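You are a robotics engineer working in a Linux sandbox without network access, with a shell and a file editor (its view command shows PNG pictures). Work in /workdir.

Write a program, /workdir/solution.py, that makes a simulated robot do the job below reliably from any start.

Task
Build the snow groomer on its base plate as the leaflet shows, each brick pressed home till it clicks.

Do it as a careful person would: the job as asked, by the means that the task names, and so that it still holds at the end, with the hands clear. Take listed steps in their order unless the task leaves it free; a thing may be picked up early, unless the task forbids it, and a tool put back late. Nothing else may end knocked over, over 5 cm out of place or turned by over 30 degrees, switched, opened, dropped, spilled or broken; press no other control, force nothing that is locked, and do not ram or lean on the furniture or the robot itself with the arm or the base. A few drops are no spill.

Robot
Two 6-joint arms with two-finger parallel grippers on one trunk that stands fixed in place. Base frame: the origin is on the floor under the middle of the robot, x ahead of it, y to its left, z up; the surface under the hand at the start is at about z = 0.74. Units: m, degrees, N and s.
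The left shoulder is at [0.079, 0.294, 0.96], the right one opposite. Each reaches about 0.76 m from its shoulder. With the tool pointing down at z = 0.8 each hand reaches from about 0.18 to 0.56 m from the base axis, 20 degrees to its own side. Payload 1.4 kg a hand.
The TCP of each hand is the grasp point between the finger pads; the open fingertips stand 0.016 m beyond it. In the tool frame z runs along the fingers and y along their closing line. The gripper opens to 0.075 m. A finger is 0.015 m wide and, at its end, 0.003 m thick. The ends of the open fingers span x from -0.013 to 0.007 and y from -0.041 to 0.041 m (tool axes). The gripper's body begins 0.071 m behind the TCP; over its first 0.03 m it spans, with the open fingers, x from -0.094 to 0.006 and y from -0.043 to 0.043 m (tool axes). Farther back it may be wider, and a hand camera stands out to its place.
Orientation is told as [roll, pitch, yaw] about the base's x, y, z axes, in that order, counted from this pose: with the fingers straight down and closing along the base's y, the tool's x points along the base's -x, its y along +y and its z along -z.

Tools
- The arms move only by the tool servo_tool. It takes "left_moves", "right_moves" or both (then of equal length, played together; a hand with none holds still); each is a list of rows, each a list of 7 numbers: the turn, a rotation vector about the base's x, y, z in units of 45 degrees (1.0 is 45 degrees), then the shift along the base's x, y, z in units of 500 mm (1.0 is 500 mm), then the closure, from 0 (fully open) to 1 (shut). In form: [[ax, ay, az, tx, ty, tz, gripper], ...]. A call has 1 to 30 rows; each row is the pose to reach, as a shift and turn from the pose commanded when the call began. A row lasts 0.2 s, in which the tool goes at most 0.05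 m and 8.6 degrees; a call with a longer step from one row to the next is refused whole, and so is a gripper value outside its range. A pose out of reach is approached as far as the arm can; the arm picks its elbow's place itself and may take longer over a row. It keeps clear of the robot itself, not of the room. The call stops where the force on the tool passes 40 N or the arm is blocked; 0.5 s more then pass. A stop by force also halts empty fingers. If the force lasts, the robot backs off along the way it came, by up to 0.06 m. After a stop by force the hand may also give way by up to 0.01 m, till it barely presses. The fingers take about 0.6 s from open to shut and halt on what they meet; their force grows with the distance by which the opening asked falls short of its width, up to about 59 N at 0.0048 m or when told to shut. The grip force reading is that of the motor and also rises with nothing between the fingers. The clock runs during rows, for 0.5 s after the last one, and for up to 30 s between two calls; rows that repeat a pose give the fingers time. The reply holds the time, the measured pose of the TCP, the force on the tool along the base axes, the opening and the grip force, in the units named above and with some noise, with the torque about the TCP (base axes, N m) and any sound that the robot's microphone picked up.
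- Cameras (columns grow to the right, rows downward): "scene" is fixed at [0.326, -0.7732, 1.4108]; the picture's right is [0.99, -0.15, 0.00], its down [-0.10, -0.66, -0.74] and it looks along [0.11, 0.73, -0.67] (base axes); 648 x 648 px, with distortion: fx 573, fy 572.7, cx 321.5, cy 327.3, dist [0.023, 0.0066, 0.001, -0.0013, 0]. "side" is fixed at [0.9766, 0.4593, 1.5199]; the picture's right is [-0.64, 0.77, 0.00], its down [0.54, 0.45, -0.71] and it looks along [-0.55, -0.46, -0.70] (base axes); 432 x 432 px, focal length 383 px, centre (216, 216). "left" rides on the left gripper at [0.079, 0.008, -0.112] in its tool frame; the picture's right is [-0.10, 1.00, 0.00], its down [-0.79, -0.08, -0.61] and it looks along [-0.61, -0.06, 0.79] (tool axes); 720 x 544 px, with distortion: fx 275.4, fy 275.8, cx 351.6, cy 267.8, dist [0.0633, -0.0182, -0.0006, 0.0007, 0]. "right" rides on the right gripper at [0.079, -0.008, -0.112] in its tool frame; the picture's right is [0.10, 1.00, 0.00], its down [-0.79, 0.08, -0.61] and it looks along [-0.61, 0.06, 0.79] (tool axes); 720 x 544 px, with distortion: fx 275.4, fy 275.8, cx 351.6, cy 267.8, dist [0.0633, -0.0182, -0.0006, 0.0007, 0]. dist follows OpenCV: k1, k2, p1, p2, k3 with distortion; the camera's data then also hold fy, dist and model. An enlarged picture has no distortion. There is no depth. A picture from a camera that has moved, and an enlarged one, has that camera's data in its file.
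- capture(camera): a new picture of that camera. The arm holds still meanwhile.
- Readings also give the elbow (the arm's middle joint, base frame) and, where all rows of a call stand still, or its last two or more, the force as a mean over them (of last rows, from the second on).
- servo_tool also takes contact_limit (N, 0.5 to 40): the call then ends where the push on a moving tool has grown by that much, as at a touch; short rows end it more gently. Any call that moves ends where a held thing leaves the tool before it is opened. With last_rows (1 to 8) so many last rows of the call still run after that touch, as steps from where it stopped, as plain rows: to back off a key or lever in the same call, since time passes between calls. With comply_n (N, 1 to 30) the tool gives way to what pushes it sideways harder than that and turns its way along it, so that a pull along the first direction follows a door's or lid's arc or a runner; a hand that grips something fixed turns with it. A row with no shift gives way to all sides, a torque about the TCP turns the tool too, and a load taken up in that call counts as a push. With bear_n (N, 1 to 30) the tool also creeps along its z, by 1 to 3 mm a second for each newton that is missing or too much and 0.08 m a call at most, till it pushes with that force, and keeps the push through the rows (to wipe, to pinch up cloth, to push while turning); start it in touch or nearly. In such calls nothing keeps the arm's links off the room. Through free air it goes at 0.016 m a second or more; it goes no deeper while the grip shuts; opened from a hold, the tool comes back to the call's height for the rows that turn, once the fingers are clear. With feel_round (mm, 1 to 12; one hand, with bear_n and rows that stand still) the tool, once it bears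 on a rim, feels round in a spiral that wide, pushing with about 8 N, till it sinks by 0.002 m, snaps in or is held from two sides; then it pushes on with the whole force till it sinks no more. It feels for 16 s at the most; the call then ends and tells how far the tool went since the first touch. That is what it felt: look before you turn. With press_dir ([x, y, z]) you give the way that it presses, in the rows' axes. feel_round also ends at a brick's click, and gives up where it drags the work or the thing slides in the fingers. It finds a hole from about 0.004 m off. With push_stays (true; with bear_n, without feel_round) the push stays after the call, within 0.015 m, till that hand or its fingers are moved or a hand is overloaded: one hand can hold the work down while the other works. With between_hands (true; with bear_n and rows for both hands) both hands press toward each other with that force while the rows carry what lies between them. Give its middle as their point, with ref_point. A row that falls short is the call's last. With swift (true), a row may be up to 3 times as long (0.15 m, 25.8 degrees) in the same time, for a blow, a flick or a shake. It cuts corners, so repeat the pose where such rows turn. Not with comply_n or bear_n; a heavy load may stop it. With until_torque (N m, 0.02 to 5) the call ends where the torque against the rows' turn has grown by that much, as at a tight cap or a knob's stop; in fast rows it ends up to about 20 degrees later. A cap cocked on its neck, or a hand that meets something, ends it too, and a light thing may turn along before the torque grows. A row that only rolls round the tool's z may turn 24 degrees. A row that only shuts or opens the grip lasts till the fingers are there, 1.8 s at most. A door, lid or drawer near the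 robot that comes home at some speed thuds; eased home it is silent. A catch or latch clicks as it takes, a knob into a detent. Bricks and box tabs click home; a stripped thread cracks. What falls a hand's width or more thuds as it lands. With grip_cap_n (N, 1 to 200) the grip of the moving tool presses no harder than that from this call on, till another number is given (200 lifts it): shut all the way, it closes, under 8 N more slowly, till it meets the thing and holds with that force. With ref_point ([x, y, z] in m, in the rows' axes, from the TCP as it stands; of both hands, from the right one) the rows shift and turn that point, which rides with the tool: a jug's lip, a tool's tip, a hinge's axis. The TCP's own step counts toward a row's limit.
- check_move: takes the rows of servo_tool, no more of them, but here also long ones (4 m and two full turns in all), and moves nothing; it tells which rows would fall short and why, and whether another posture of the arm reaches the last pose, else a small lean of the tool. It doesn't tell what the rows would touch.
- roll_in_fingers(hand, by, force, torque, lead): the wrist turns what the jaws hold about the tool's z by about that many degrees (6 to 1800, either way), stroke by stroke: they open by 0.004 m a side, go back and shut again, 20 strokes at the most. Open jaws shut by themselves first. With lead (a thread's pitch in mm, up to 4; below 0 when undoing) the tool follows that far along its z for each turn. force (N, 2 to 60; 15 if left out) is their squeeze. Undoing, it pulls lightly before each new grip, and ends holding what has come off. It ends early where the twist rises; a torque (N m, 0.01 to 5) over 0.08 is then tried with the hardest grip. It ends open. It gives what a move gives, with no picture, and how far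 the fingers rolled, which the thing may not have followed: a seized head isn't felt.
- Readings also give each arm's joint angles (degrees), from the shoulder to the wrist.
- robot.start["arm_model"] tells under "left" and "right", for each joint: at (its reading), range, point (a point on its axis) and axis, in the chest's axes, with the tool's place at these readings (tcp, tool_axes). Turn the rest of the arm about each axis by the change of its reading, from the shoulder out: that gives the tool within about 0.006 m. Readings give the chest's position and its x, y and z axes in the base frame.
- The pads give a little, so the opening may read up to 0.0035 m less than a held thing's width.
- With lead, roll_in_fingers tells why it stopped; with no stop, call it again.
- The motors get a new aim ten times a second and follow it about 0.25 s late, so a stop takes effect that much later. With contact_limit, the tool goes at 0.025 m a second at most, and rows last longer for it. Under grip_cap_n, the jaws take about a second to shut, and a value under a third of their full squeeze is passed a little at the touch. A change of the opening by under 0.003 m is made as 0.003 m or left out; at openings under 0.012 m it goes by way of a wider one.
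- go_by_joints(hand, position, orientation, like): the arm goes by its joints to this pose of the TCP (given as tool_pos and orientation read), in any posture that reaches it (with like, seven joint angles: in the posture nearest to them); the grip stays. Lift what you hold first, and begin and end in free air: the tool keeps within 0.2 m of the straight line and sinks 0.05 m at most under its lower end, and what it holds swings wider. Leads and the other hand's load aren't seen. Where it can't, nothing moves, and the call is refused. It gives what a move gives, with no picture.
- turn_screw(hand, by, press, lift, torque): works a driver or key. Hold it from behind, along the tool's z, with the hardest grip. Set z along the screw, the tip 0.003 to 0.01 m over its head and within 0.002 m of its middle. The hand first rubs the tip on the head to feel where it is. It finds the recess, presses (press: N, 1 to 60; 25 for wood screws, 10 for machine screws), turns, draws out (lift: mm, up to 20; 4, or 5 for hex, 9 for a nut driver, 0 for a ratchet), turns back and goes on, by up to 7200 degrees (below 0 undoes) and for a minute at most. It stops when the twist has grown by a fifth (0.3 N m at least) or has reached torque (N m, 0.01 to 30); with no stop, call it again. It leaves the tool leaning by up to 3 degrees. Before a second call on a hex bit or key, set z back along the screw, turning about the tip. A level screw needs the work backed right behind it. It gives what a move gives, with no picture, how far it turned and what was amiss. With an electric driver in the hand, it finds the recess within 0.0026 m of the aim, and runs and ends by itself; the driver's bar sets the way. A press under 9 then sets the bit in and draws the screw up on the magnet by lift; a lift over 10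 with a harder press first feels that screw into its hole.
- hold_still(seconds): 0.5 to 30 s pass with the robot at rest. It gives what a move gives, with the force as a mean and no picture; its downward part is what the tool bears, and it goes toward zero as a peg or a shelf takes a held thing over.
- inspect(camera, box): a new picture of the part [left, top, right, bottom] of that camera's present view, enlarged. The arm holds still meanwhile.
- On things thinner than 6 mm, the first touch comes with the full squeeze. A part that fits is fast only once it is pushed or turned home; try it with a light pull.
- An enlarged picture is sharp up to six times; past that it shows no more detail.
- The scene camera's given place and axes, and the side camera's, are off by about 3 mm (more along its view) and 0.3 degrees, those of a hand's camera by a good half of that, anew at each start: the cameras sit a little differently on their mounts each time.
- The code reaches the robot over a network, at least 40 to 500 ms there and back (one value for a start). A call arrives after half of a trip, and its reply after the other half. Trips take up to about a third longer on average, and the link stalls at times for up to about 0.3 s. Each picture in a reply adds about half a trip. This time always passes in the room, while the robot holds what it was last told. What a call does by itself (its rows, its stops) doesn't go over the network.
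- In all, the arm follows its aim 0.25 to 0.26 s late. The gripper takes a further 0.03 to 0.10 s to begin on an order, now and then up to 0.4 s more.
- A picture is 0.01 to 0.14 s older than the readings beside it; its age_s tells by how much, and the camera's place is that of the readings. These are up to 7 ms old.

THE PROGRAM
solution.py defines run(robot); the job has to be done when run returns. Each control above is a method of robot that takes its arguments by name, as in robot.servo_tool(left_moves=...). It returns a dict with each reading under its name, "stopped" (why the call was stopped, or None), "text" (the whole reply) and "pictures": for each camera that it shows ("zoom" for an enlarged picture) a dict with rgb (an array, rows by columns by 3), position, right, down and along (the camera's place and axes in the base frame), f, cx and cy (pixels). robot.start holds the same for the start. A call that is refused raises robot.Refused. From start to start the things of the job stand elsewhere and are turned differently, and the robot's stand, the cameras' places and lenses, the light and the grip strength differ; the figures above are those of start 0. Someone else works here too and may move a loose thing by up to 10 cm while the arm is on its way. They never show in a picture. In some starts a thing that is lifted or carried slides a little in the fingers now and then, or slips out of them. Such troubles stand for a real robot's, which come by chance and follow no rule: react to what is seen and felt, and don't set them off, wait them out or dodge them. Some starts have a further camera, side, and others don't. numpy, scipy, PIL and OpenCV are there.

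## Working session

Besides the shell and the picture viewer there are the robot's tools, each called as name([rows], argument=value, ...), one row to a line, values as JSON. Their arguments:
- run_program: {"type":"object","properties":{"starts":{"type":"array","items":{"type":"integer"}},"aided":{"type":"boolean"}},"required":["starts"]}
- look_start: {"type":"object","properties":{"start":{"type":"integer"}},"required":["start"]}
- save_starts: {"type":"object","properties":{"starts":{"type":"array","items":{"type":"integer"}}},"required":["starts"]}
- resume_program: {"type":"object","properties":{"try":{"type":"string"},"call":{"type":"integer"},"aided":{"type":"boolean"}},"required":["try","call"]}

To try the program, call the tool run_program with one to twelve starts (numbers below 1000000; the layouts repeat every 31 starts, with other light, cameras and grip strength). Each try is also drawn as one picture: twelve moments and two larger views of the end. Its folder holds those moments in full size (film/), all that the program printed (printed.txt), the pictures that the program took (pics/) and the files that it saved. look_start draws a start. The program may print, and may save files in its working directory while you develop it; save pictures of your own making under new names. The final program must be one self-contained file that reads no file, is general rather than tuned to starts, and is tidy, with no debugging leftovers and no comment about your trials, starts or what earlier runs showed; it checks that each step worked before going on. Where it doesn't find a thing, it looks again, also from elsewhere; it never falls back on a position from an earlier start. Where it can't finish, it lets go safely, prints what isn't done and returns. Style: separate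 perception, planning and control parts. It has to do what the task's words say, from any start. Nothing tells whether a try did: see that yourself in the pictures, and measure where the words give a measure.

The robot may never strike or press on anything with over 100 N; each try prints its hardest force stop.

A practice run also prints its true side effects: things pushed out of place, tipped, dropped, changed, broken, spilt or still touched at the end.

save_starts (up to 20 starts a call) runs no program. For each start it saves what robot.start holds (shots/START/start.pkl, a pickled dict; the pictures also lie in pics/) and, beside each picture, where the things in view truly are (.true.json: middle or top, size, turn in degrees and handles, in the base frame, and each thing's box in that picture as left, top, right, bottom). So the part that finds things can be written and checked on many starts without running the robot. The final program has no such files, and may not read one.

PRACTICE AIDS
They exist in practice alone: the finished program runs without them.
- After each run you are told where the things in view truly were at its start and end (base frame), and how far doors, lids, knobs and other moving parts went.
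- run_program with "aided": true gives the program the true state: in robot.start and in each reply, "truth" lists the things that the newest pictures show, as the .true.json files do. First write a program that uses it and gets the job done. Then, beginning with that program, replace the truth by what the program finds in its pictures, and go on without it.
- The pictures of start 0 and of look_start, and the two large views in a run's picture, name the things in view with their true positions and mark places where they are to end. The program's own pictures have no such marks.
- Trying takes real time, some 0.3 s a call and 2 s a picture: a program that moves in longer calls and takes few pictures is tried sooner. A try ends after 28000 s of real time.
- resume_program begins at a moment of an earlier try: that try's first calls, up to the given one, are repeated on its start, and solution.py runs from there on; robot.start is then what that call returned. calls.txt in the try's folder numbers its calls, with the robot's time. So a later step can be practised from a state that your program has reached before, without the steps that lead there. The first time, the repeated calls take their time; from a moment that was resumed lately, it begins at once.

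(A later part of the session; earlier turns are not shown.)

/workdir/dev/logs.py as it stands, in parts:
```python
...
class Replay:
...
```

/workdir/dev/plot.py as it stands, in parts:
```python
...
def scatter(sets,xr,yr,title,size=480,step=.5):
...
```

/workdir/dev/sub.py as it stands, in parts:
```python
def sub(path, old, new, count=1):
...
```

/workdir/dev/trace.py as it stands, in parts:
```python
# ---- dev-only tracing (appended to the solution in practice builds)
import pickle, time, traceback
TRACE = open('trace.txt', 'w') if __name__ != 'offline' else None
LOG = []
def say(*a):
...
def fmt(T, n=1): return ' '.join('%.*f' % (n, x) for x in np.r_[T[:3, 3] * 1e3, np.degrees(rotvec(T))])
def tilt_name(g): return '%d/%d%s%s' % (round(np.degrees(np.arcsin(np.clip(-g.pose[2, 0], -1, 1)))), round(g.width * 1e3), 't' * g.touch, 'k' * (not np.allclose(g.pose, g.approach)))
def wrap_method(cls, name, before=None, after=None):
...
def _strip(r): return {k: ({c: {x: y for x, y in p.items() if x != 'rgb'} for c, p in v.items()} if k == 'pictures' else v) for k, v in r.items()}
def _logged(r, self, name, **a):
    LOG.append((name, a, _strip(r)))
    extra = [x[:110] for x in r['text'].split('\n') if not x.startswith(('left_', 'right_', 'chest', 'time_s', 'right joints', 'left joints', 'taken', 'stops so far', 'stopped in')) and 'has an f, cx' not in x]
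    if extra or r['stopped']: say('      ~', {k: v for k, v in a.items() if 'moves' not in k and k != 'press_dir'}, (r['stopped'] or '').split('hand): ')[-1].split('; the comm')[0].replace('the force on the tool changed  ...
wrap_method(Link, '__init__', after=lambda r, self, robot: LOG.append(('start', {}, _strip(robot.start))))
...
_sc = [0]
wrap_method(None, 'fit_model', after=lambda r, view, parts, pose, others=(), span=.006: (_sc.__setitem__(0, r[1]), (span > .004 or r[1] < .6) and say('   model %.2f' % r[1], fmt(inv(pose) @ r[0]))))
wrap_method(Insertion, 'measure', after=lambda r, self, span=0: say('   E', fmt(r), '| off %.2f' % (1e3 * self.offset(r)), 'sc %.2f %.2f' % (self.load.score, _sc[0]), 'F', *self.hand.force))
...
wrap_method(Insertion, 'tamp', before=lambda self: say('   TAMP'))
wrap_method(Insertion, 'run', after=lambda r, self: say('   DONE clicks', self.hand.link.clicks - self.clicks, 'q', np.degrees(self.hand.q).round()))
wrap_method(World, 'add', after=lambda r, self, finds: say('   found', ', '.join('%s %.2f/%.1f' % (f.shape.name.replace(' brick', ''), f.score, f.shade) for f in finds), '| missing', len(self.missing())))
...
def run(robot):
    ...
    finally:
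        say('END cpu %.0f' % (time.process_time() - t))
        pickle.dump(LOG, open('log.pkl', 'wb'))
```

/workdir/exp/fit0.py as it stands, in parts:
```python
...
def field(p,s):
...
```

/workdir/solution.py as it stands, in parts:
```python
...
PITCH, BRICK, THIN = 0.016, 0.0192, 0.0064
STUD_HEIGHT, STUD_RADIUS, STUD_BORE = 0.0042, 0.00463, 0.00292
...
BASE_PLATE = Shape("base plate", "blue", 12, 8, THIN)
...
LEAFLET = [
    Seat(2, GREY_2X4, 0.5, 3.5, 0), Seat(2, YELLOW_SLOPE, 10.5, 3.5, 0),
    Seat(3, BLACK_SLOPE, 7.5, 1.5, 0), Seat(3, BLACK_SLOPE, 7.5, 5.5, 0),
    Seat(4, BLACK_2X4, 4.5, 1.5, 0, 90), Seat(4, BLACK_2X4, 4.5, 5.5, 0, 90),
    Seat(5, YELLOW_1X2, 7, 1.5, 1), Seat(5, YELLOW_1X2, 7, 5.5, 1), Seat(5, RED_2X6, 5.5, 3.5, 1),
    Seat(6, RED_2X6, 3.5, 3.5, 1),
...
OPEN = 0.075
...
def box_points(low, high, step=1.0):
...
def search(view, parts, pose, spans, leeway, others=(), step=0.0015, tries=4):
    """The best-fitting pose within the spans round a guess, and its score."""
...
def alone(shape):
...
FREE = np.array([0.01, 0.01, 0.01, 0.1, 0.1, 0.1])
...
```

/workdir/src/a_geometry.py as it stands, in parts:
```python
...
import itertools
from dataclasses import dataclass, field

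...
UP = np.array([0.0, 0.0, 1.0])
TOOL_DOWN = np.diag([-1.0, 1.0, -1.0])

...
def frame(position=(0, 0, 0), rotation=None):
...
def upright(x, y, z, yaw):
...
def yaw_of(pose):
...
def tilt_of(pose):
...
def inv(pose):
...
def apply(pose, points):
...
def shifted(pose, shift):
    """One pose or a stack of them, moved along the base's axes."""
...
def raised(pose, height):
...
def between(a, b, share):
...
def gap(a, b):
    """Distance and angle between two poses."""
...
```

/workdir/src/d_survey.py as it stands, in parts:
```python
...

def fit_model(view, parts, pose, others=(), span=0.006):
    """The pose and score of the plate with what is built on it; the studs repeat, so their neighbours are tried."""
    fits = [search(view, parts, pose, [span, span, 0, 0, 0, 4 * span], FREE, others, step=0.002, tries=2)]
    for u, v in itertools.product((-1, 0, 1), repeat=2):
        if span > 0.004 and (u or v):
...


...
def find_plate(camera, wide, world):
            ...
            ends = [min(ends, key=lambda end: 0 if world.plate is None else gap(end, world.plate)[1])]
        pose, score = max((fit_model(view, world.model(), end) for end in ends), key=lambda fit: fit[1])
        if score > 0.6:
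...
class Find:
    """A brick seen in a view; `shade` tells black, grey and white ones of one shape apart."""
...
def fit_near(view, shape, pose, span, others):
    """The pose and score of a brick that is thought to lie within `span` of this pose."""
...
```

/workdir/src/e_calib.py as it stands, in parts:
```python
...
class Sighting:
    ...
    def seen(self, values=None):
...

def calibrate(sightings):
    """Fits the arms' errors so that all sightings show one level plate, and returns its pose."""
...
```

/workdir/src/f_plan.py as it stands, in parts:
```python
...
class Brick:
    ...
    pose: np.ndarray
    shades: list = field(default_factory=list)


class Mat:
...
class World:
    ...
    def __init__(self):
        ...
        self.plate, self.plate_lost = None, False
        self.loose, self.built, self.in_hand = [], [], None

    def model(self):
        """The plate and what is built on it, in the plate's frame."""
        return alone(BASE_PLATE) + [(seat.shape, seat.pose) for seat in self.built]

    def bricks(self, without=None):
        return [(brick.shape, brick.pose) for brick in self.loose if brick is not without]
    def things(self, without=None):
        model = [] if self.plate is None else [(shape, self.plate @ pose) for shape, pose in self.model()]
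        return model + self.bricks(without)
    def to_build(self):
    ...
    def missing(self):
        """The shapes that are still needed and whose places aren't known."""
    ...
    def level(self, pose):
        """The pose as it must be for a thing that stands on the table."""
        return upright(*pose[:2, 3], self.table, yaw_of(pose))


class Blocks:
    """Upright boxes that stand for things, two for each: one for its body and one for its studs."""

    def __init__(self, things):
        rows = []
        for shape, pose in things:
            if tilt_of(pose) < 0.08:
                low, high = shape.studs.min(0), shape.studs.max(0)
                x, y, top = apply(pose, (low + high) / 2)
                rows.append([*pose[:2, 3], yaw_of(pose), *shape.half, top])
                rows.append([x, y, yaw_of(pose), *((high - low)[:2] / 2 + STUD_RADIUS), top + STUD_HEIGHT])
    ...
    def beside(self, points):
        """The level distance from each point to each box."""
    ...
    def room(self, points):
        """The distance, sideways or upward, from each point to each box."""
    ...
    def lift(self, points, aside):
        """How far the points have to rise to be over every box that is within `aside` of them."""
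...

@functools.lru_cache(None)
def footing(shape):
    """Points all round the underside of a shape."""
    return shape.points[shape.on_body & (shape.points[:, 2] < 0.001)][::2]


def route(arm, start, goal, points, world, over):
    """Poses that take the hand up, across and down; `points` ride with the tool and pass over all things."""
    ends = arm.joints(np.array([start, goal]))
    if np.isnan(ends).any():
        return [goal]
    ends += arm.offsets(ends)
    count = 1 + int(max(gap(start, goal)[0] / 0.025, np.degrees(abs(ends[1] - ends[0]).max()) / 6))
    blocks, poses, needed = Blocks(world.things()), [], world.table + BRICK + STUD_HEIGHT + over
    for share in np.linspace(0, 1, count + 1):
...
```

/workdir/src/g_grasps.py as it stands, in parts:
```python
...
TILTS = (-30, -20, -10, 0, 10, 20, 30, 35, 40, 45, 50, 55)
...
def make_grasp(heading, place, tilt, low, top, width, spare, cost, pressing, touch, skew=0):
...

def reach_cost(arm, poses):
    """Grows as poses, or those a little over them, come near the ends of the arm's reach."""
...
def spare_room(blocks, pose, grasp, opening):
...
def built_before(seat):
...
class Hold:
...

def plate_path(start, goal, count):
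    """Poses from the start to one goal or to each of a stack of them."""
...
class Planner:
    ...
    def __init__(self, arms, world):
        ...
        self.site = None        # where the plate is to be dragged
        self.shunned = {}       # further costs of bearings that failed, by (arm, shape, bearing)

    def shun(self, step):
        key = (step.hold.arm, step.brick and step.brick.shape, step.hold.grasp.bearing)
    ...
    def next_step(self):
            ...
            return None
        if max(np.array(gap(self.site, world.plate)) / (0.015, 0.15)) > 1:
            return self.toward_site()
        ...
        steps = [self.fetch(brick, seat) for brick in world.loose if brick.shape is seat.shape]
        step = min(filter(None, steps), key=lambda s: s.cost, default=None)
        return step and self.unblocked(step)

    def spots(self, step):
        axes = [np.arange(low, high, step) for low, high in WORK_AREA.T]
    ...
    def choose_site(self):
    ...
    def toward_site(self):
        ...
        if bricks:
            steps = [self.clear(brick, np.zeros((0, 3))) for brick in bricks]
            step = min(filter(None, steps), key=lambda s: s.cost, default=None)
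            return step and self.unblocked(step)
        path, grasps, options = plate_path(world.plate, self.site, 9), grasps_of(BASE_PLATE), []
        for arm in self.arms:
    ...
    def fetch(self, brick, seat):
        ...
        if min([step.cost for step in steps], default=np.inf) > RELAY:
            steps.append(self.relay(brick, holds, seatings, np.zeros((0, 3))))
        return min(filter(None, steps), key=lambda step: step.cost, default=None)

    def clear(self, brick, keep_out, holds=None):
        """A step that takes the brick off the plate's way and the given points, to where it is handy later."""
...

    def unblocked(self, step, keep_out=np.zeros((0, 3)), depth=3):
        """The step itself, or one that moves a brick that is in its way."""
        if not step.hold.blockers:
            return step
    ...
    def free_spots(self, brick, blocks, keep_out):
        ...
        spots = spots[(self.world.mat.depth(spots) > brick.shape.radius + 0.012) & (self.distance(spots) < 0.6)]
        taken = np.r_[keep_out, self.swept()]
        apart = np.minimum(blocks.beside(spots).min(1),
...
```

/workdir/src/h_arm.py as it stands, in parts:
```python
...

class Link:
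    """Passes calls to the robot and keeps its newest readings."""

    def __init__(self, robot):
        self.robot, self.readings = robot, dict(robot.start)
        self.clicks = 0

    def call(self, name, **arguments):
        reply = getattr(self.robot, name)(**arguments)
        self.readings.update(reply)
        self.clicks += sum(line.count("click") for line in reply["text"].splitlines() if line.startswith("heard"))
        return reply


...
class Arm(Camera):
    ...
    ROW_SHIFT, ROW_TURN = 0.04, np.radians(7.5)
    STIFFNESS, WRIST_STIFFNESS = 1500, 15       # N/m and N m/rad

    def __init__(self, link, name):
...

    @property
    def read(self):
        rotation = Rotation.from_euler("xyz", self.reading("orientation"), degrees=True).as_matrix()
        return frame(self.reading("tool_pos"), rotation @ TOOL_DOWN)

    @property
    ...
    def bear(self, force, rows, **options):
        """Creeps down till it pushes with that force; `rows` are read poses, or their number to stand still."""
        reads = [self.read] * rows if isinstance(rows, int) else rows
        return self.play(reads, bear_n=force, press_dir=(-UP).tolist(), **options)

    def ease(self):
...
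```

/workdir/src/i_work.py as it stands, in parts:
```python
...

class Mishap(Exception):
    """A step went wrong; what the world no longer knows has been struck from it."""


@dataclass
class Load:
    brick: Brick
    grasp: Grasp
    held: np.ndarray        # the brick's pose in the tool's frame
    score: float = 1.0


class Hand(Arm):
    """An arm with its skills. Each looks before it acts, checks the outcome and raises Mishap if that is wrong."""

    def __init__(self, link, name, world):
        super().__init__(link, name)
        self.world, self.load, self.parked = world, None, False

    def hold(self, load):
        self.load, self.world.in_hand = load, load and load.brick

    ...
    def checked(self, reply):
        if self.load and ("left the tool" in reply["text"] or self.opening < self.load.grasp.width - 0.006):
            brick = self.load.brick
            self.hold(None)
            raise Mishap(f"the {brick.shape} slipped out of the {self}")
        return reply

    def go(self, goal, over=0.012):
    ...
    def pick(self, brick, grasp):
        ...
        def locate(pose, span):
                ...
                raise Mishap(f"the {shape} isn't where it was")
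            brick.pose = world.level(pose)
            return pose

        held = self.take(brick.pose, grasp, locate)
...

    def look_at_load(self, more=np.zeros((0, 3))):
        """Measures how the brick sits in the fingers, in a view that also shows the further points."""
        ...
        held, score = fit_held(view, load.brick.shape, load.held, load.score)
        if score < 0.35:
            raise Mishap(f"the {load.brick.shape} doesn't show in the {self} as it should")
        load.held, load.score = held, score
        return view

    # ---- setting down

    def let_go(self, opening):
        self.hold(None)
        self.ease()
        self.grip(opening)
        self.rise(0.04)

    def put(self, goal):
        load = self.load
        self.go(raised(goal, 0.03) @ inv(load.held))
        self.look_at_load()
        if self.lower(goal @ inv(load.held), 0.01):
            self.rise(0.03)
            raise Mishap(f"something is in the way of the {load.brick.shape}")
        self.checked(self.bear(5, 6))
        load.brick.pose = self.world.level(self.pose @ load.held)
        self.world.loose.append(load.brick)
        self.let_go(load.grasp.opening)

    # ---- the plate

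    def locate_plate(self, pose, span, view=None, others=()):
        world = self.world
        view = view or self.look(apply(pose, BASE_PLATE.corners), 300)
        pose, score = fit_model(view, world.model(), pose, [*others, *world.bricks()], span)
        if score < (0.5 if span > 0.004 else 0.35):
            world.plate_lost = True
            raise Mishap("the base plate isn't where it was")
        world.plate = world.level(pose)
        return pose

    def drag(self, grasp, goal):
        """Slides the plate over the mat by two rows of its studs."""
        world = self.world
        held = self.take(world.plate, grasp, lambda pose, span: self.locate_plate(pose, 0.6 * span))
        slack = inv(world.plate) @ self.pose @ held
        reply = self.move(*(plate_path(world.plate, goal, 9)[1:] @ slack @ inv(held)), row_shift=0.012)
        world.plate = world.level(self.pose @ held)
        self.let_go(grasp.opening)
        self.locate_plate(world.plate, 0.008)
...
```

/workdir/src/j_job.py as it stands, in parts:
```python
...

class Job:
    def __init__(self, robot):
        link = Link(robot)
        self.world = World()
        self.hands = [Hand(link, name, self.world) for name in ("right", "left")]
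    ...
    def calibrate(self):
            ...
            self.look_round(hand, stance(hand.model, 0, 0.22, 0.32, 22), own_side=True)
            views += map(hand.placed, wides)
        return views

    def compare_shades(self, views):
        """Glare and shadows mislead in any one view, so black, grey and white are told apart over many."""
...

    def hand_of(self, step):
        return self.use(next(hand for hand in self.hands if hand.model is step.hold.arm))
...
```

```bash
cd /workdir; cat > /tmp/e1.py <<'E'
exec(open('/workdir/dev/sub.py').read())
# ---- link
sub('src/h_arm.py','''class Link:
    """Passes calls to the robot and keeps its newest readings."""

    def __init__(self, robot):
        self.robot, self.readings = robot, dict(robot.start)
        self.clicks = 0

    def call(self, name, **arguments):
        reply = getattr(self.robot, name)(**arguments)
        self.readings.update(reply)
        self.clicks += sum(line.count("click") for line in reply["text"].splitlines() if line.startswith("heard"))
        return reply
''','''class Mishap(Exception):
    """A step went wrong; what the world no longer knows has been struck from it."""


class Link:
    """Passes calls to the robot and keeps its newest readings."""

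    def __init__(self, robot):
        self.robot, self.readings = robot, dict(robot.start)
        self.bricks_home = 0        # a brick clicks as it goes home and pops if it comes loose again

    def call(self, name, **arguments):
        try:
            reply = getattr(self.robot, name)(**arguments)
        except self.robot.Refused as refusal:
            raise Mishap(f"the robot refused a call: {refusal}") from None
        self.readings.update(reply)
        heard = str(reply.get("heard", ""))
        self.bricks_home += heard.count("click") - heard.count("pop")
        return reply
''')
sub('src/h_arm.py','''    STIFFNESS, WRIST_STIFFNESS = 1500, 15       # N/m and N m/rad
''','''    STIFFNESS = 1500        # N/m
''')
sub('src/h_arm.py','''    @property
    def torque(self):
        return np.array(self.reading("wrist_torque"))

''','')
sub('src/h_arm.py','''        """Creeps down till it pushes with that force; `rows` are read poses, or their number to stand still."""
        reads = [self.read] * rows if isinstance(rows, int) else rows
        return self.play(reads, bear_n=force, press_dir=(-UP).tolist(), **options)
''','''        """Creeps down, for so many rows, till it pushes with that force."""
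        return self.play([self.read] * rows, bear_n=force, press_dir=(-UP).tolist(), **options)

    def shove(self):
        """Adds to a push till the robot's own force limit ends it."""
        return self.play([raised(self.read, -0.001 * k) for k in range(1, 16)])
''')
# ---- world
sub('src/f_plan.py','''    shades: list = field(default_factory=list)
''','''    shades: list = field(default_factory=list)
    astray: bool = False        # it doesn't stand upright on the mat
''')
sub('src/f_plan.py','''        self.loose, self.built, self.in_hand = [], [], None

    def model(self):
        """The plate and what is built on it, in the plate's frame."""
        return alone(BASE_PLATE) + [(seat.shape, seat.pose) for seat in self.built]
''','''        self.loose, self.built, self.in_hand = [], [], None
        self.dropped = []       # bricks that got away, with the poses that they last had

    def model(self, without=None):
        """The plate and what is built on it, in the plate's frame."""
        return alone(BASE_PLATE) + [(seat.shape, seat.pose) for seat in self.built if seat is not without]
''')
sub('src/f_plan.py','''for shape, pose in self.model()]''','''for shape, pose in self.model(without)]''')
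sub('src/f_plan.py','''        return upright(*pose[:2, 3], self.table, yaw_of(pose))
''','''        return upright(*pose[:2, 3], self.table, yaw_of(pose))

    def place(self, brick, pose):
        """Notes where a brick lies."""
        corners = apply(inv(self.plate) @ pose, brick.shape.corners)
        brick.astray = tilt_of(pose) > 0.12 or (abs(corners[:, :2]) < BASE_PLATE.half - 0.003).all(1).any()
        brick.pose = pose if brick.astray else self.level(pose)

    def on_top(self, seat):
        """Whether nothing is built on this brick."""
        over = [other for other in self.built if other.level > seat.level]
        return Blocks([(s.shape, s.pose) for s in over]).beside(apply(seat.pose, seat.shape.studs)).min(initial=1) > 0
''')
# ---- model fit from several guesses
sub('src/d_survey.py','''def fit_model(view, parts, pose, others=(), span=0.006):''','''def fit_model(view, parts, guesses, others=(), span=0.006):''')
sub('src/d_survey.py','''    fits = [search(view, parts, pose, [span, span, 0, 0, 0, 4 * span], FREE, others, step=0.002, tries=2)]
''','''    fits = [search(view, parts, pose, [span, span, 0, 0, 0, 4 * span], FREE, others, step=0.002, tries=2) for pose in guesses]
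    fits.sort(key=lambda fit: -fit[1])
''')
sub('src/d_survey.py','''fit_model(view, world.model(), end) for''','''fit_model(view, world.model(), [end]) for''')
# ---- calibration residual
sub('src/e_calib.py','''def calibrate(sightings):''','''def scatter(sightings, plate):
    """How far from that pose the worst quarter of the sightings put the plate."""
    return np.percentile([gap(s.seen(), plate)[0] for s in sightings], 75)


def calibrate(sightings):''')
# ---- planner
sub('src/g_grasps.py','''def reach_cost(arm, poses):''','''@functools.lru_cache(None)
def pokes_at(seat):
    """Ways to press on a built brick with shut fingertips, in the plate's frame: a list for each spot, the middle first."""
    shape, top = seat.shape, seat.shape.height + STUD_HEIGHT
    x, rows = shape.studs[:, 0].mean(), np.unique(shape.studs[:, 1])
    found = []
    for y in [0] + [row for row in sorted(rows, key=abs) if abs(row) > PITCH]:
        pokes = [make_grasp(heading, (x, y), tilt, top, top + 0.002, 0, 0, 0, 0, True)
                 for heading in np.arange(8) * np.pi / 4 for tilt in TILTS if -10 <= tilt <= 35]
        found.append([replace(poke, pose=seat.pose @ poke.pose, approach=seat.pose @ poke.pose) for poke in pokes])
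    return found


def reach_cost(arm, poses):''')
sub('src/a_geometry.py','dataclass, field','dataclass, field, replace')
sub('src/g_grasps.py','''        self.shunned = {}       # further costs of bearings that failed, by (arm, shape, bearing)
''','''        self.shunned = {}       # further costs of bearings that failed, by (arm, shape, bearing)
        self.bad_spots = np.zeros((0, 3))       # where a brick couldn't be set down
''')
sub('src/g_grasps.py','''        if max(np.array(gap(self.site, world.plate))''','''        for brick in world.loose:
            if brick.astray:
                return self.unblocked(self.clear(brick))
        if max(np.array(gap(self.site, world.plate))''')
sub('src/g_grasps.py','''        step = min(filter(None, steps), key=lambda s: s.cost, default=None)
        return step and self.unblocked(step)

    def spots''','''        return self.unblocked(cheapest(steps))

    def spots''')
sub('src/g_grasps.py','''            steps = [self.clear(brick, np.zeros((0, 3))) for brick in bricks]
            step = min(filter(None, steps), key=lambda s: s.cost, default=None)
            return step and self.unblocked(step)
''','''            return self.unblocked(cheapest(map(self.clear, bricks)))
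''')
sub('src/g_grasps.py','''def plate_path(start''','''def cheapest(steps):
    return min(filter(None, steps), key=lambda step: step.cost, default=None)


def plate_path(start''')
sub('src/g_grasps.py','''            steps.append(self.relay(brick, holds, seatings, np.zeros((0, 3))))
        return min(filter(None, steps), key=lambda step: step.cost, default=None)

    def clear(self, brick, keep_out, holds=None):''','''            steps.append(self.relay(brick, holds, seatings, NO_POINTS))
        return cheapest(steps)

    def clear(self, brick, keep_out=NO_POINTS, holds=None):''')
sub('src/g_grasps.py','''keep_out=np.zeros((0, 3)), depth=3):
        """The step itself, or one that moves a brick that is in its way."""
        if not step.hold.blockers:''','''keep_out=NO_POINTS, depth=3):
        """The step itself, or one that moves a brick that is in its way."""
        if not step or not step.hold.blockers:''')
sub('src/g_grasps.py','''        step = min(filter(None, steps), key=lambda s: s.cost, default=None)
        return step and self.unblocked(step, keep_out, depth - 1)
''','''        return self.unblocked(cheapest(steps), keep_out, depth - 1)
''')
sub('src/g_grasps.py','self.bad_spots = np.zeros((0, 3))   ','self.bad_spots = NO_POINTS')
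sub('src/g_grasps.py','taken = np.r_[keep_out, self.swept()]','taken = np.r_[keep_out, self.bad_spots, self.swept()]')
sub('src/a_geometry.py','''TOOL_DOWN =''','''NO_POINTS = np.zeros((0, 3))
TOOL_DOWN =''')
s=open('/workdir/src/g_grasps.py').read()
s+='''
    def set_aside(self, brick, hold):
        """A step that sets down the brick that is in a hand."""
        if self.site is None:
            self.site = self.choose_site()
        return None if self.site is None else self.clear(brick, holds=[hold])

    def tamps(self, seat):
        """For each free spot on a built brick, the best way to press there with shut fingertips."""
        blocks, plate, found = Blocks(self.world.things(seat)), self.world.plate, []
        for pokes in pokes_at(seat):
            free = [poke for poke in pokes if spare_room(blocks, plate @ poke.pose, poke, 0).min() > 0]
            holds = [Hold(poke.cost + reach_cost(arm, plate @ poke.pose), arm, poke) for poke in free for arm in self.arms]
            found.append(cheapest(hold for hold in holds if np.isfinite(hold.cost)))
        return list(filter(None, found))
'''
open('/workdir/src/g_grasps.py','w').write(s)

# ---- hand
sub('src/i_work.py','''class Mishap(Exception):
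    """A step went wrong; what the world no longer knows has been struck from it."""


''','')
sub('src/i_work.py','''            brick = self.load.brick
            self.hold(None)
''','''            brick = self.load.brick
            brick.pose = self.pose @ self.load.held
            self.world.dropped.append(brick)
            self.hold(None)
''')
sub('src/i_work.py','''            brick.pose = world.level(pose)
            return pose
''','''            world.place(brick, pose)
            return pose
''')
sub('src/i_work.py','''    def look_at_load(self, more=np.zeros((0, 3))):''','''    def look_at_load(self, more=NO_POINTS):''')
sub('src/i_work.py','''        if score < 0.35:
            raise Mishap(f"the {load.brick.shape} doesn't show in the {self} as it should")
        load.held, load.score = held, score
        return view
''','''        load.seen = score > 0.35
        if load.seen:
            load.held, load.score = held, score
        return view
''')
sub('src/i_work.py','''    score: float = 1.0
''','''    score: float = 1.0
    seen: bool = True
''')
s=open('/workdir/src/i_work.py').read()
s=s[:s.index('    # ---- setting down')]+'''    # ---- setting down

    def let_go(self, opening):
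        """Opens while it still pushes lightly, so that the fingers don't prise up what they held."""
        self.hold(None)
        self.grip(opening)
        self.rise(0.042)

    def put_down(self):
        load = self.load
        self.checked(self.bear(4, 7))
        self.world.place(load.brick, self.pose @ load.held)
        self.world.loose.append(load.brick)
        self.let_go(load.grasp.opening)

    def put(self, goal):
        self.go(raised(goal, 0.03) @ inv(self.load.held))
        self.look_at_load()
        if self.lower(goal @ inv(self.load.held), 0.01):
            self.rise(0.03)
            raise Mishap(f"something is in the way of the {self.load.brick.shape}")
        self.put_down()

    # ---- the plate

    def locate_plate(self, guesses, span, view=None, others=()):
        world = self.world
        view = view or self.look(apply(guesses[0], BASE_PLATE.corners), 300)
        pose, score = fit_model(view, world.model(), guesses, [*others, *world.bricks()], span)
        world.plate_lost = score < (0.5 if span > 0.004 else 0.35)
        if world.plate_lost:
            raise Mishap("the base plate isn't where it was")
        world.plate = world.level(pose)
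        return pose

    def track_plate(self, pose, span):
        return self.locate_plate([pose], 0.6 * span)

    def drag(self, grasp, goal):
        """Slides the plate over the mat by two rows of its studs."""
        world = self.world
        held = self.take(world.plate, grasp, self.track_plate)
        slack = inv(world.plate) @ self.pose @ held
        reply = self.move(*(plate_path(world.plate, goal, 9)[1:] @ slack @ inv(held)), row_shift=0.012)
        world.plate = world.level(self.pose @ held)
        self.ease()
        self.let_go(grasp.opening)
        self.locate_plate([world.plate], 0.008)
        if reply["stopped"]:
            raise Mishap("the base plate didn't slide all the way")

    # ---- the model

    def tamp(self, poke, hard):
        """Presses on the model with the shut fingertips."""
        plate = self.aim(self.world.plate, poke, self.track_plate)
        self.lower(plate @ poke.pose, 0)
        self.bear(30, 14)
        if hard and self.link.bricks_home < len(self.world.built):
            self.shove()
        self.ease()
        self.rise(0.02)
        self.set_opening(OPEN)
        self.rise(0.025)

    def check_seat(self, seat, tolerance):
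        """Looks whether a built brick is in its seat; if it isn't, it counts as loose again."""
        world = self.world
        view = self.look(apply(world.plate, BASE_PLATE.corners), 300)
        plate = self.locate_plate([world.plate], 0.009, view)
        others = [(shape, plate @ pose) for shape, pose in world.model(seat)]
        pose, score = fit_near(view, seat.shape, plate @ seat.pose, 0.005, others + world.bricks())
        if score < 0.3 or misplacement(seat.shape, inv(plate @ seat.pose) @ pose) > tolerance:
            world.built.remove(seat)
            world.dropped.append(Brick(seat.shape, pose))
            raise Mishap(f"the {seat.shape} isn't in its seat")


def misplacement(shape, error, axes=3):
    """How far this pose takes the worst socket of a brick from its stud; with two axes, only sideways."""
    sockets = shape.studs * [1, 1, 0]
    return np.linalg.norm((apply(error, sockets) - sockets)[:, :axes], axis=1).max()


class Insertion:
    """Brings the brick in a hand over its place, lines it up by sight and presses it onto the studs."""

    HOVER = STUD_HEIGHT + 0.003
    NEAR, WIDE = 0.003, 0.009       # how far from where it is thought to be the plate is looked for
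    FEEL = (6, 8, 4, 8, 6, 8)       # widths of the searches for the studs, mm

    def __init__(self, hand, seat, place):
        self.hand, self.world, self.seat, self.place = hand, hand.world, seat, place
        self.load, self.plate = hand.load, hand.world.plate
        self.touched = False

    @property
    def clicked(self):
        return self.hand.link.bricks_home > len(self.world.built)

    def tool_for(self, shift):
        """The tool's pose with the brick shifted so from its place, in the plate's axes."""
        return self.plate @ shifted(self.place, shift) @ inv(self.load.held)

    def measure(self, span=NEAR):
        """Looks at brick and plate in one picture; returns the brick's pose from its place."""
        reach = 0.045 if span == self.NEAR else 0.11
        around = (self.place[:2, 3] + box_points((-reach, -reach), (reach, reach))).clip(-BASE_PLATE.half, BASE_PLATE.half)
        view = self.hand.look_at_load(apply(self.plate, np.c_[around, [THIN] * len(around)]))
        if not self.load.seen:
            raise Mishap(f"the {self.seat.shape} doesn't show in the {self.hand} as it should")
        brick, guesses = view.tool @ self.load.held, [self.plate]
        if self.touched and span == self.WIDE:
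            guesses.append(raised(brick, -0.001) @ inv(self.place))       # the plate may have gone along with the brick
        self.plate = self.hand.locate_plate(guesses, span, view, [(self.seat.shape, brick)])
        return inv(self.plate @ self.place) @ brick

    def measure_anew(self):
        self.measure(self.WIDE)
        return self.measure()

    def offset(self, error):
        return misplacement(self.seat.shape, error, 2)

    def finger_room(self, opening):
        return spare_room(built_before(self.seat), self.place @ inv(self.load.held), self.load.grasp, opening).min()

    def way_in(self):
        """The shift at which the brick is over its neighbours and clear of their walls."""
        blocks, foot = built_before(self.seat), apply(raised(self.place, self.HOVER), footing(self.seat.shape))
        asides = sorted(box_points((-0.003, -0.003), (0.003, 0.003), 0.0029), key=np.linalg.norm)
        aside = max(asides, key=lambda a: min(blocks.room(foot + np.r_[a, 0]).min().round(4), 0.0028))
        return np.r_[aside, self.HOVER + max(blocks.lift(foot, 0.012), 0)]

    def approach(self):
        hand, shift = self.hand, self.way_in()
        hand.go(self.tool_for(shift + UP * 0.013))
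        self.measure(self.WIDE)
        if self.finger_room(self.load.grasp.release) < -0.0015:
            raise Mishap(f"the {self.seat.shape} sits in the fingers so that they would meet the model")
        for _ in range(3):
            if shift[2] > self.HOVER + 0.004:
                hand.checked(hand.move(self.tool_for(shift + UP * 0.004), row_shift=0.006))
                self.measure()
            if not hand.lower(self.tool_for(np.r_[shift[:2], self.HOVER]), 0.0045):
                return
            hand.rise(0.014)
            self.measure(self.WIDE)
        hand.rise(0.03)
        raise Mishap(f"the {self.seat.shape} touches something on its way in")

    def line_up(self, error):
        """Brings the brick about over its studs. The joints stick, so a small miss is only partly made up for."""
        hand = self.hand
        for _ in range(4):
            askew = self.offset(frame(rotation=error[:3, :3])) > 0.0004 or tilt_of(error) > np.radians(1.2)
            if self.offset(error) < 0.0013 and not askew:
                break
            goal = self.tool_for(UP * np.clip(error[2, 3], self.HOVER - 0.001, self.HOVER + 0.002))
            hand.checked(hand.move(between(hand.pose, goal, 0.75), row_shift=0.006))
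            error = self.measure()

    def push(self):
        self.touched = True
        self.hand.checked(self.hand.bear(30, 14))

    def relax(self):
        self.hand.checked(self.hand.bear(4, 8, comply_n=1))

    def feel(self, width):
        self.hand.checked(self.hand.bear(25, 5, feel_round=width))

    def on_studs(self, error):
        return error[2, 3] < 0.0025 and self.offset(error) < 0.0012 or error[2, 3] < 0.0034 and self.offset(error) < 0.0006

    def engage(self):
        """Gets the brick's sockets onto the studs and pushes it down; tells whether that worked."""
        error = self.measure()
        for width in self.FEEL:
            self.line_up(error)
            self.push()
            if self.clicked or self.on_studs(self.measure_anew()):
                return True
            self.relax()
            self.feel(width)
            if self.clicked:
                return True
            error = self.measure_anew()
            if not self.on_studs(error):
                self.relax()
                self.hand.rise(0.008)
                error = self.measure_anew()
            if self.on_studs(error):
                self.push()
                return True
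        return False

    def run(self):
        hand, grasp = self.hand, self.load.grasp
        self.approach()
        try:
            engaged = self.engage()
        except Mishap:
            if not (hand.load and self.touched):
                raise
            engaged = True      # it may hold on the studs, and lifting it would lift the plate
            self.push()
        if not engaged:
            hand.rise(0.04)
            raise Mishap(f"the {self.seat.shape} doesn't go onto its studs")
        self.relax()
        self.world.plate = self.world.level(hand.pose @ self.load.held @ inv(self.place))
        hand.let_go(grasp.opening if self.finger_room(grasp.opening) > 0 else grasp.release)
        self.world.built.append(self.seat)
        hand.check_seat(self.seat, 0.007)
'''
open('/workdir/src/i_work.py','w').write(s)

# ---- job
s=open('/workdir/src/j_job.py').read()
s=s[:s.index('    def hand_of')]+'''    def seek_dropped(self):
        """Looks for a brick that got away near where it last was."""
        world, hand = self.world, self.active
        brick = world.dropped.pop()
        hand.set_opening(OPEN)
        hand.rise(0.03)
        view = hand.look(apply(brick.pose, box_points((-0.07, -0.07, -0.04), (0.07, 0.07, 0))), 200)
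        find = find_stray(view, brick.shape, brick.pose, world)
        if find:
            world.place(brick, find.pose)
            world.loose.append(brick)

    def hand_for(self, hold):
        return self.use(next(hand for hand in self.hands if hand.model is hold.arm))

    def carry_out(self, step):
        hand = self.hand_for(step.hold)
        if step.brick is None:
            hand.drag(step.hold.grasp, step.goal)
            return
        hand.pick(step.brick, step.hold.grasp)
        if step.seat:
            Insertion(hand, step.seat, step.goal).run()
        else:
            self.put(hand, step.goal)

    def put(self, hand, goal):
        try:
            hand.put(goal)
        except Mishap:
            if hand.load:
                self.planner.bad_spots = np.r_[self.planner.bad_spots, [goal[:3, 3]]]
            raise

    def set_aside(self, hand):
        load = hand.load
        grasp = replace(load.grasp, pose=inv(load.held), approach=inv(load.held))
        load.brick.pose = self.world.level(hand.pose @ load.held)
        step = self.planner.set_aside(load.brick, Hold(0, hand.model, grasp))
        if not step:
            raise Mishap(f"there is no room for the {load.brick.shape}")
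        self.put(self.use(hand), step.goal)

    @property
    def unclicked(self):
        return len(self.world.built) - self.active.link.bricks_home

    def press_home(self, thorough):
        """Presses on the newest brick or, if thorough, on one after another, till every built brick has clicked."""
        seats = self.world.built[::-1] if thorough else self.world.built[-1:]
        for hard, seat in itertools.product((False, True), seats):
            for hold in self.planner.tamps(seat)[:3 if hard else 1] if self.unclicked > 0 else ():
                if self.unclicked > 0:
                    self.hand_for(hold).tamp(hold.grasp, hard)
                if self.unclicked > 0 and self.world.on_top(seat):
                    self.active.check_seat(seat, 0.0025)

    def recover(self, doubt):
        """Frees the hands and makes sure of where things are."""
        world = self.world
        if world.plate_lost:
            self.take_stock()
        for hand in self.hands:
            if hand.load:
                self.set_aside(hand)
        while world.dropped:
            self.seek_dropped()
        if doubt or any(seat.shape in world.missing() for seat in world.to_build()[:1]):
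            self.take_stock()

    def build(self):
        world, doubt, mishaps, rounds = self.world, False, 0, 0
        for _ in range(120):
            step = None
            try:
                self.recover(doubt)
                doubt = False
                if self.unclicked > 0:
                    self.press_home(rounds < 2 or not world.to_build())
                    rounds += self.unclicked > 0
                if not world.to_build():
                    return
                step = self.planner.next_step()
                if step is None:
                    self.planner.site = None
                    raise Mishap("no way on is seen")
                self.carry_out(step)
            except Mishap as mishap:
                print(mishap)
                doubt, mishaps = True, mishaps + 1
                if step:
                    self.planner.shun(step)
                if mishaps > self.PATIENCE:
                    return

    def prepare(self):
        for _ in range(3):
            try:
                views = self.calibrate()
                if self.world.missing():
                    self.take_stock()
                self.compare_shades(views)
                return True
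            except Mishap as mishap:
                print(mishap)
        return False

    def finish(self):
        """Frees the hands, takes them away and tells what isn't done."""
        for hand in self.hands:
            try:
                if hand.load:
                    hand.lower(raised(hand.pose, self.world.table - (hand.pose @ hand.load.held)[2, 3]), 0)
                    hand.put_down()
                hand.park()
            except Mishap as mishap:
                print(mishap)
        for seat in self.world.to_build():
            print(f"not done: the {seat.shape} of step {seat.step}")
        if self.unclicked > 0:
            print(f"not done: {self.unclicked} of the bricks on the plate didn't click")

    def run(self):
        if self.prepare():
            self.build()
        self.finish()


def run(robot):
    Job(robot).run()
'''
open('/workdir/src/j_job.py','w').write(s)
sub('src/j_job.py','''class Job:
''','''class Job:
    PATIENCE = 10       # mishaps before it gives up

''')
sub('src/j_job.py','''            views += map(hand.placed, wides)
''','''            views += map(hand.placed, wides)
        if scatter(sightings, world.plate) > 0.005:
            raise Mishap("the sightings of the base plate don't agree")
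''')
s=open('/workdir/src/d_survey.py').read()
s+='''

def find_stray(view, shape, last, world):
    """The brick that fell from this pose, or None."""
    things, finds = world.things(), []
    for drop in np.arange(0, last[2, 3] - world.table + 0.003, 0.006):
        pose, score = search(view, alone(shape), raised(last, -drop), [0.02, 0.02, 0, 0, 0, 0.3], FREE, things, step=0.002)
        finds.append(Find(shape, pose, score, 0))
    return max((find for find in finds if find.score > 0.55), key=lambda find: find.score, default=None)
'''
open('/workdir/src/d_survey.py','w').write(s)
E
python3 /tmp/e1.py
cat > /tmp/e2.py <<'E'
exec(open('/workdir/dev/sub.py').read())
sub('dev/trace.py',"lambda r, view, parts, pose, others=(), span=.006: (_sc.__setitem__(0, r[1]), (span > .004 or r[1] < .6) and say('   model %.2f' % r[1], fmt(inv(pose) @ r[0]))))","lambda r, view, parts, poses, others=(), span=.006: (_sc.__setitem__(0, r[1]), (span > .004 or r[1] < .6) and say('   model %.2f' % r[1], fmt(inv(poses[0]) @ r[0]))))")
s=open('/workdir/dev/trace.py').read()
import re
s=re.sub(r"wrap_method\(Arm, 'bear'.*\n", """wrap_method(Arm, 'bear', after=lambda r, self, force, rows, **k: (force > 5 or k) and say('   bear', force, *('%s=%s' % (a[:4], b) for a, b in k.items()), 'F', *self.force, 'T', *self.reading('wrist_torque'), 'dt %.1f' % (r['time_s'] - [x[2]['time_s'] for x in LOG[:-1] if 'time_s' in x[2]][-1])))\n""", s)
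s=re.sub(r"wrap_method\(Insertion, 'tamp'.*\n", """wrap_method(Hand, 'tamp', before=lambda self, poke, hard: say('TAMP', self.name, (poke.pose[:3, 3] * 1e3).round(), tilt_name(poke), 'hard' * hard), after=lambda r, self, poke, hard: say('   short', len(self.world.built) - self.link.bricks_home))
wrap_method(None, 'misplacement', after=lambda r, shape, error, axes=3: axes == 3 and say('   seat %.1f' % (r * 1e3)))
wrap_method(None, 'scatter', after=lambda r, *a: say('   scatter %.1f' % (r * 1e3)))
wrap_method(None, 'find_stray', after=lambda r, view, shape, last, world: say('STRAY', shape, r and ('%.2f' % r.score, fmt(inv(last) @ r.pose))))
wrap_method(Job, 'finish', after=lambda r, self: say('FINISH built', len(self.world.built), 'home', self.active.link.bricks_home, 't=%.0f' % self.active.link.readings['time_s'], 'plate', fmt(self.world.plate)))\n""", s)
s=s.replace("say('   DONE clicks', self.hand.link.clicks - self.clicks,","say('   DONE short', len(self.world.built) - self.hand.link.bricks_home,")
s=s.replace("import pickle, time, traceback","import pickle, time, traceback, resource").replace("say('END cpu %.0f' % (time.process_time() - t))","say('END cpu %.0f' % (time.process_time() - t), 'MB', resource.getrusage(0).ru_maxrss // 1000)")
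s=s.replace("    LOG.append((name, a, _strip(r)))\n","    LOG.append((name, a, _strip(r)))\n    if len(LOG) % 100 == 0: pickle.dump(LOG, open('log.pkl', 'wb'))\n")
open('/workdir/dev/trace.py','w').write(s)
E
python3 /tmp/e2.py
cat > dev/x_var.py <<'E'

_rng = np.random.default_rng(int(time.time() * 1000) % 100000)
def _push(self):
    self.touched = True
    self.hand.checked(self.hand.bear(30, 14, **({'comply_n': 2} if _rng.random() < .5 else {})))
def _relax(self):
    self.hand.checked(self.hand.bear(6, 8) if _rng.random() < .4 else self.hand.bear(4, 8, comply_n=1))
Insertion.push, Insertion.relax = _push, _relax
_feel = Insertion.feel
Insertion.feel = lambda self, width: _feel(self, int(_rng.choice([4, 6, 8])))
E
dev/build.sh dev/trace.py dev/x_var.py; python3 -m pyflakes solution.py 2>&1 | head; cat > /tmp/t.py <<'E'
exec(open('/workdir/dev/load.py').read()); import pickle,time; exec(open('/workdir/dev/logs.py').read())
r=Replay('018_start53'); j=Job(r); print(j.prepare(), j.world.missing())
w=j.world; print(j.planner.next_step().cost); w.plate=j.planner.site
for n in (1,6,9,15):
    w.built=LEAFLET[:n]; t=time.time()
    print(n,[(len(j.planner.tamps(s)),int(w.on_top(s))) for s in w.built],'%.1f'%(time.time()-t))
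E
python3 /tmp/t.py
```

```text
python3.13: No module named pyflakes
True []
2.45
1 [(3, 1)] 0.1
6 [(3, 1), (3, 1), (1, 1), (1, 1), (3, 1), (3, 1)] 0.6
9 [(3, 1), (3, 1), (0, 0), (0, 0), (2, 0), (2, 0), (1, 1), (1, 1), (5, 1)] 0.7
15 [(3, 1), (3, 1), (0, 0), (0, 0), (2, 0), (2, 0), (1, 1), (1, 1), (2, 0), (3, 0), (2, 0), (2, 0), (3, 0), (1, 1), (1, 1)] 1.1
```

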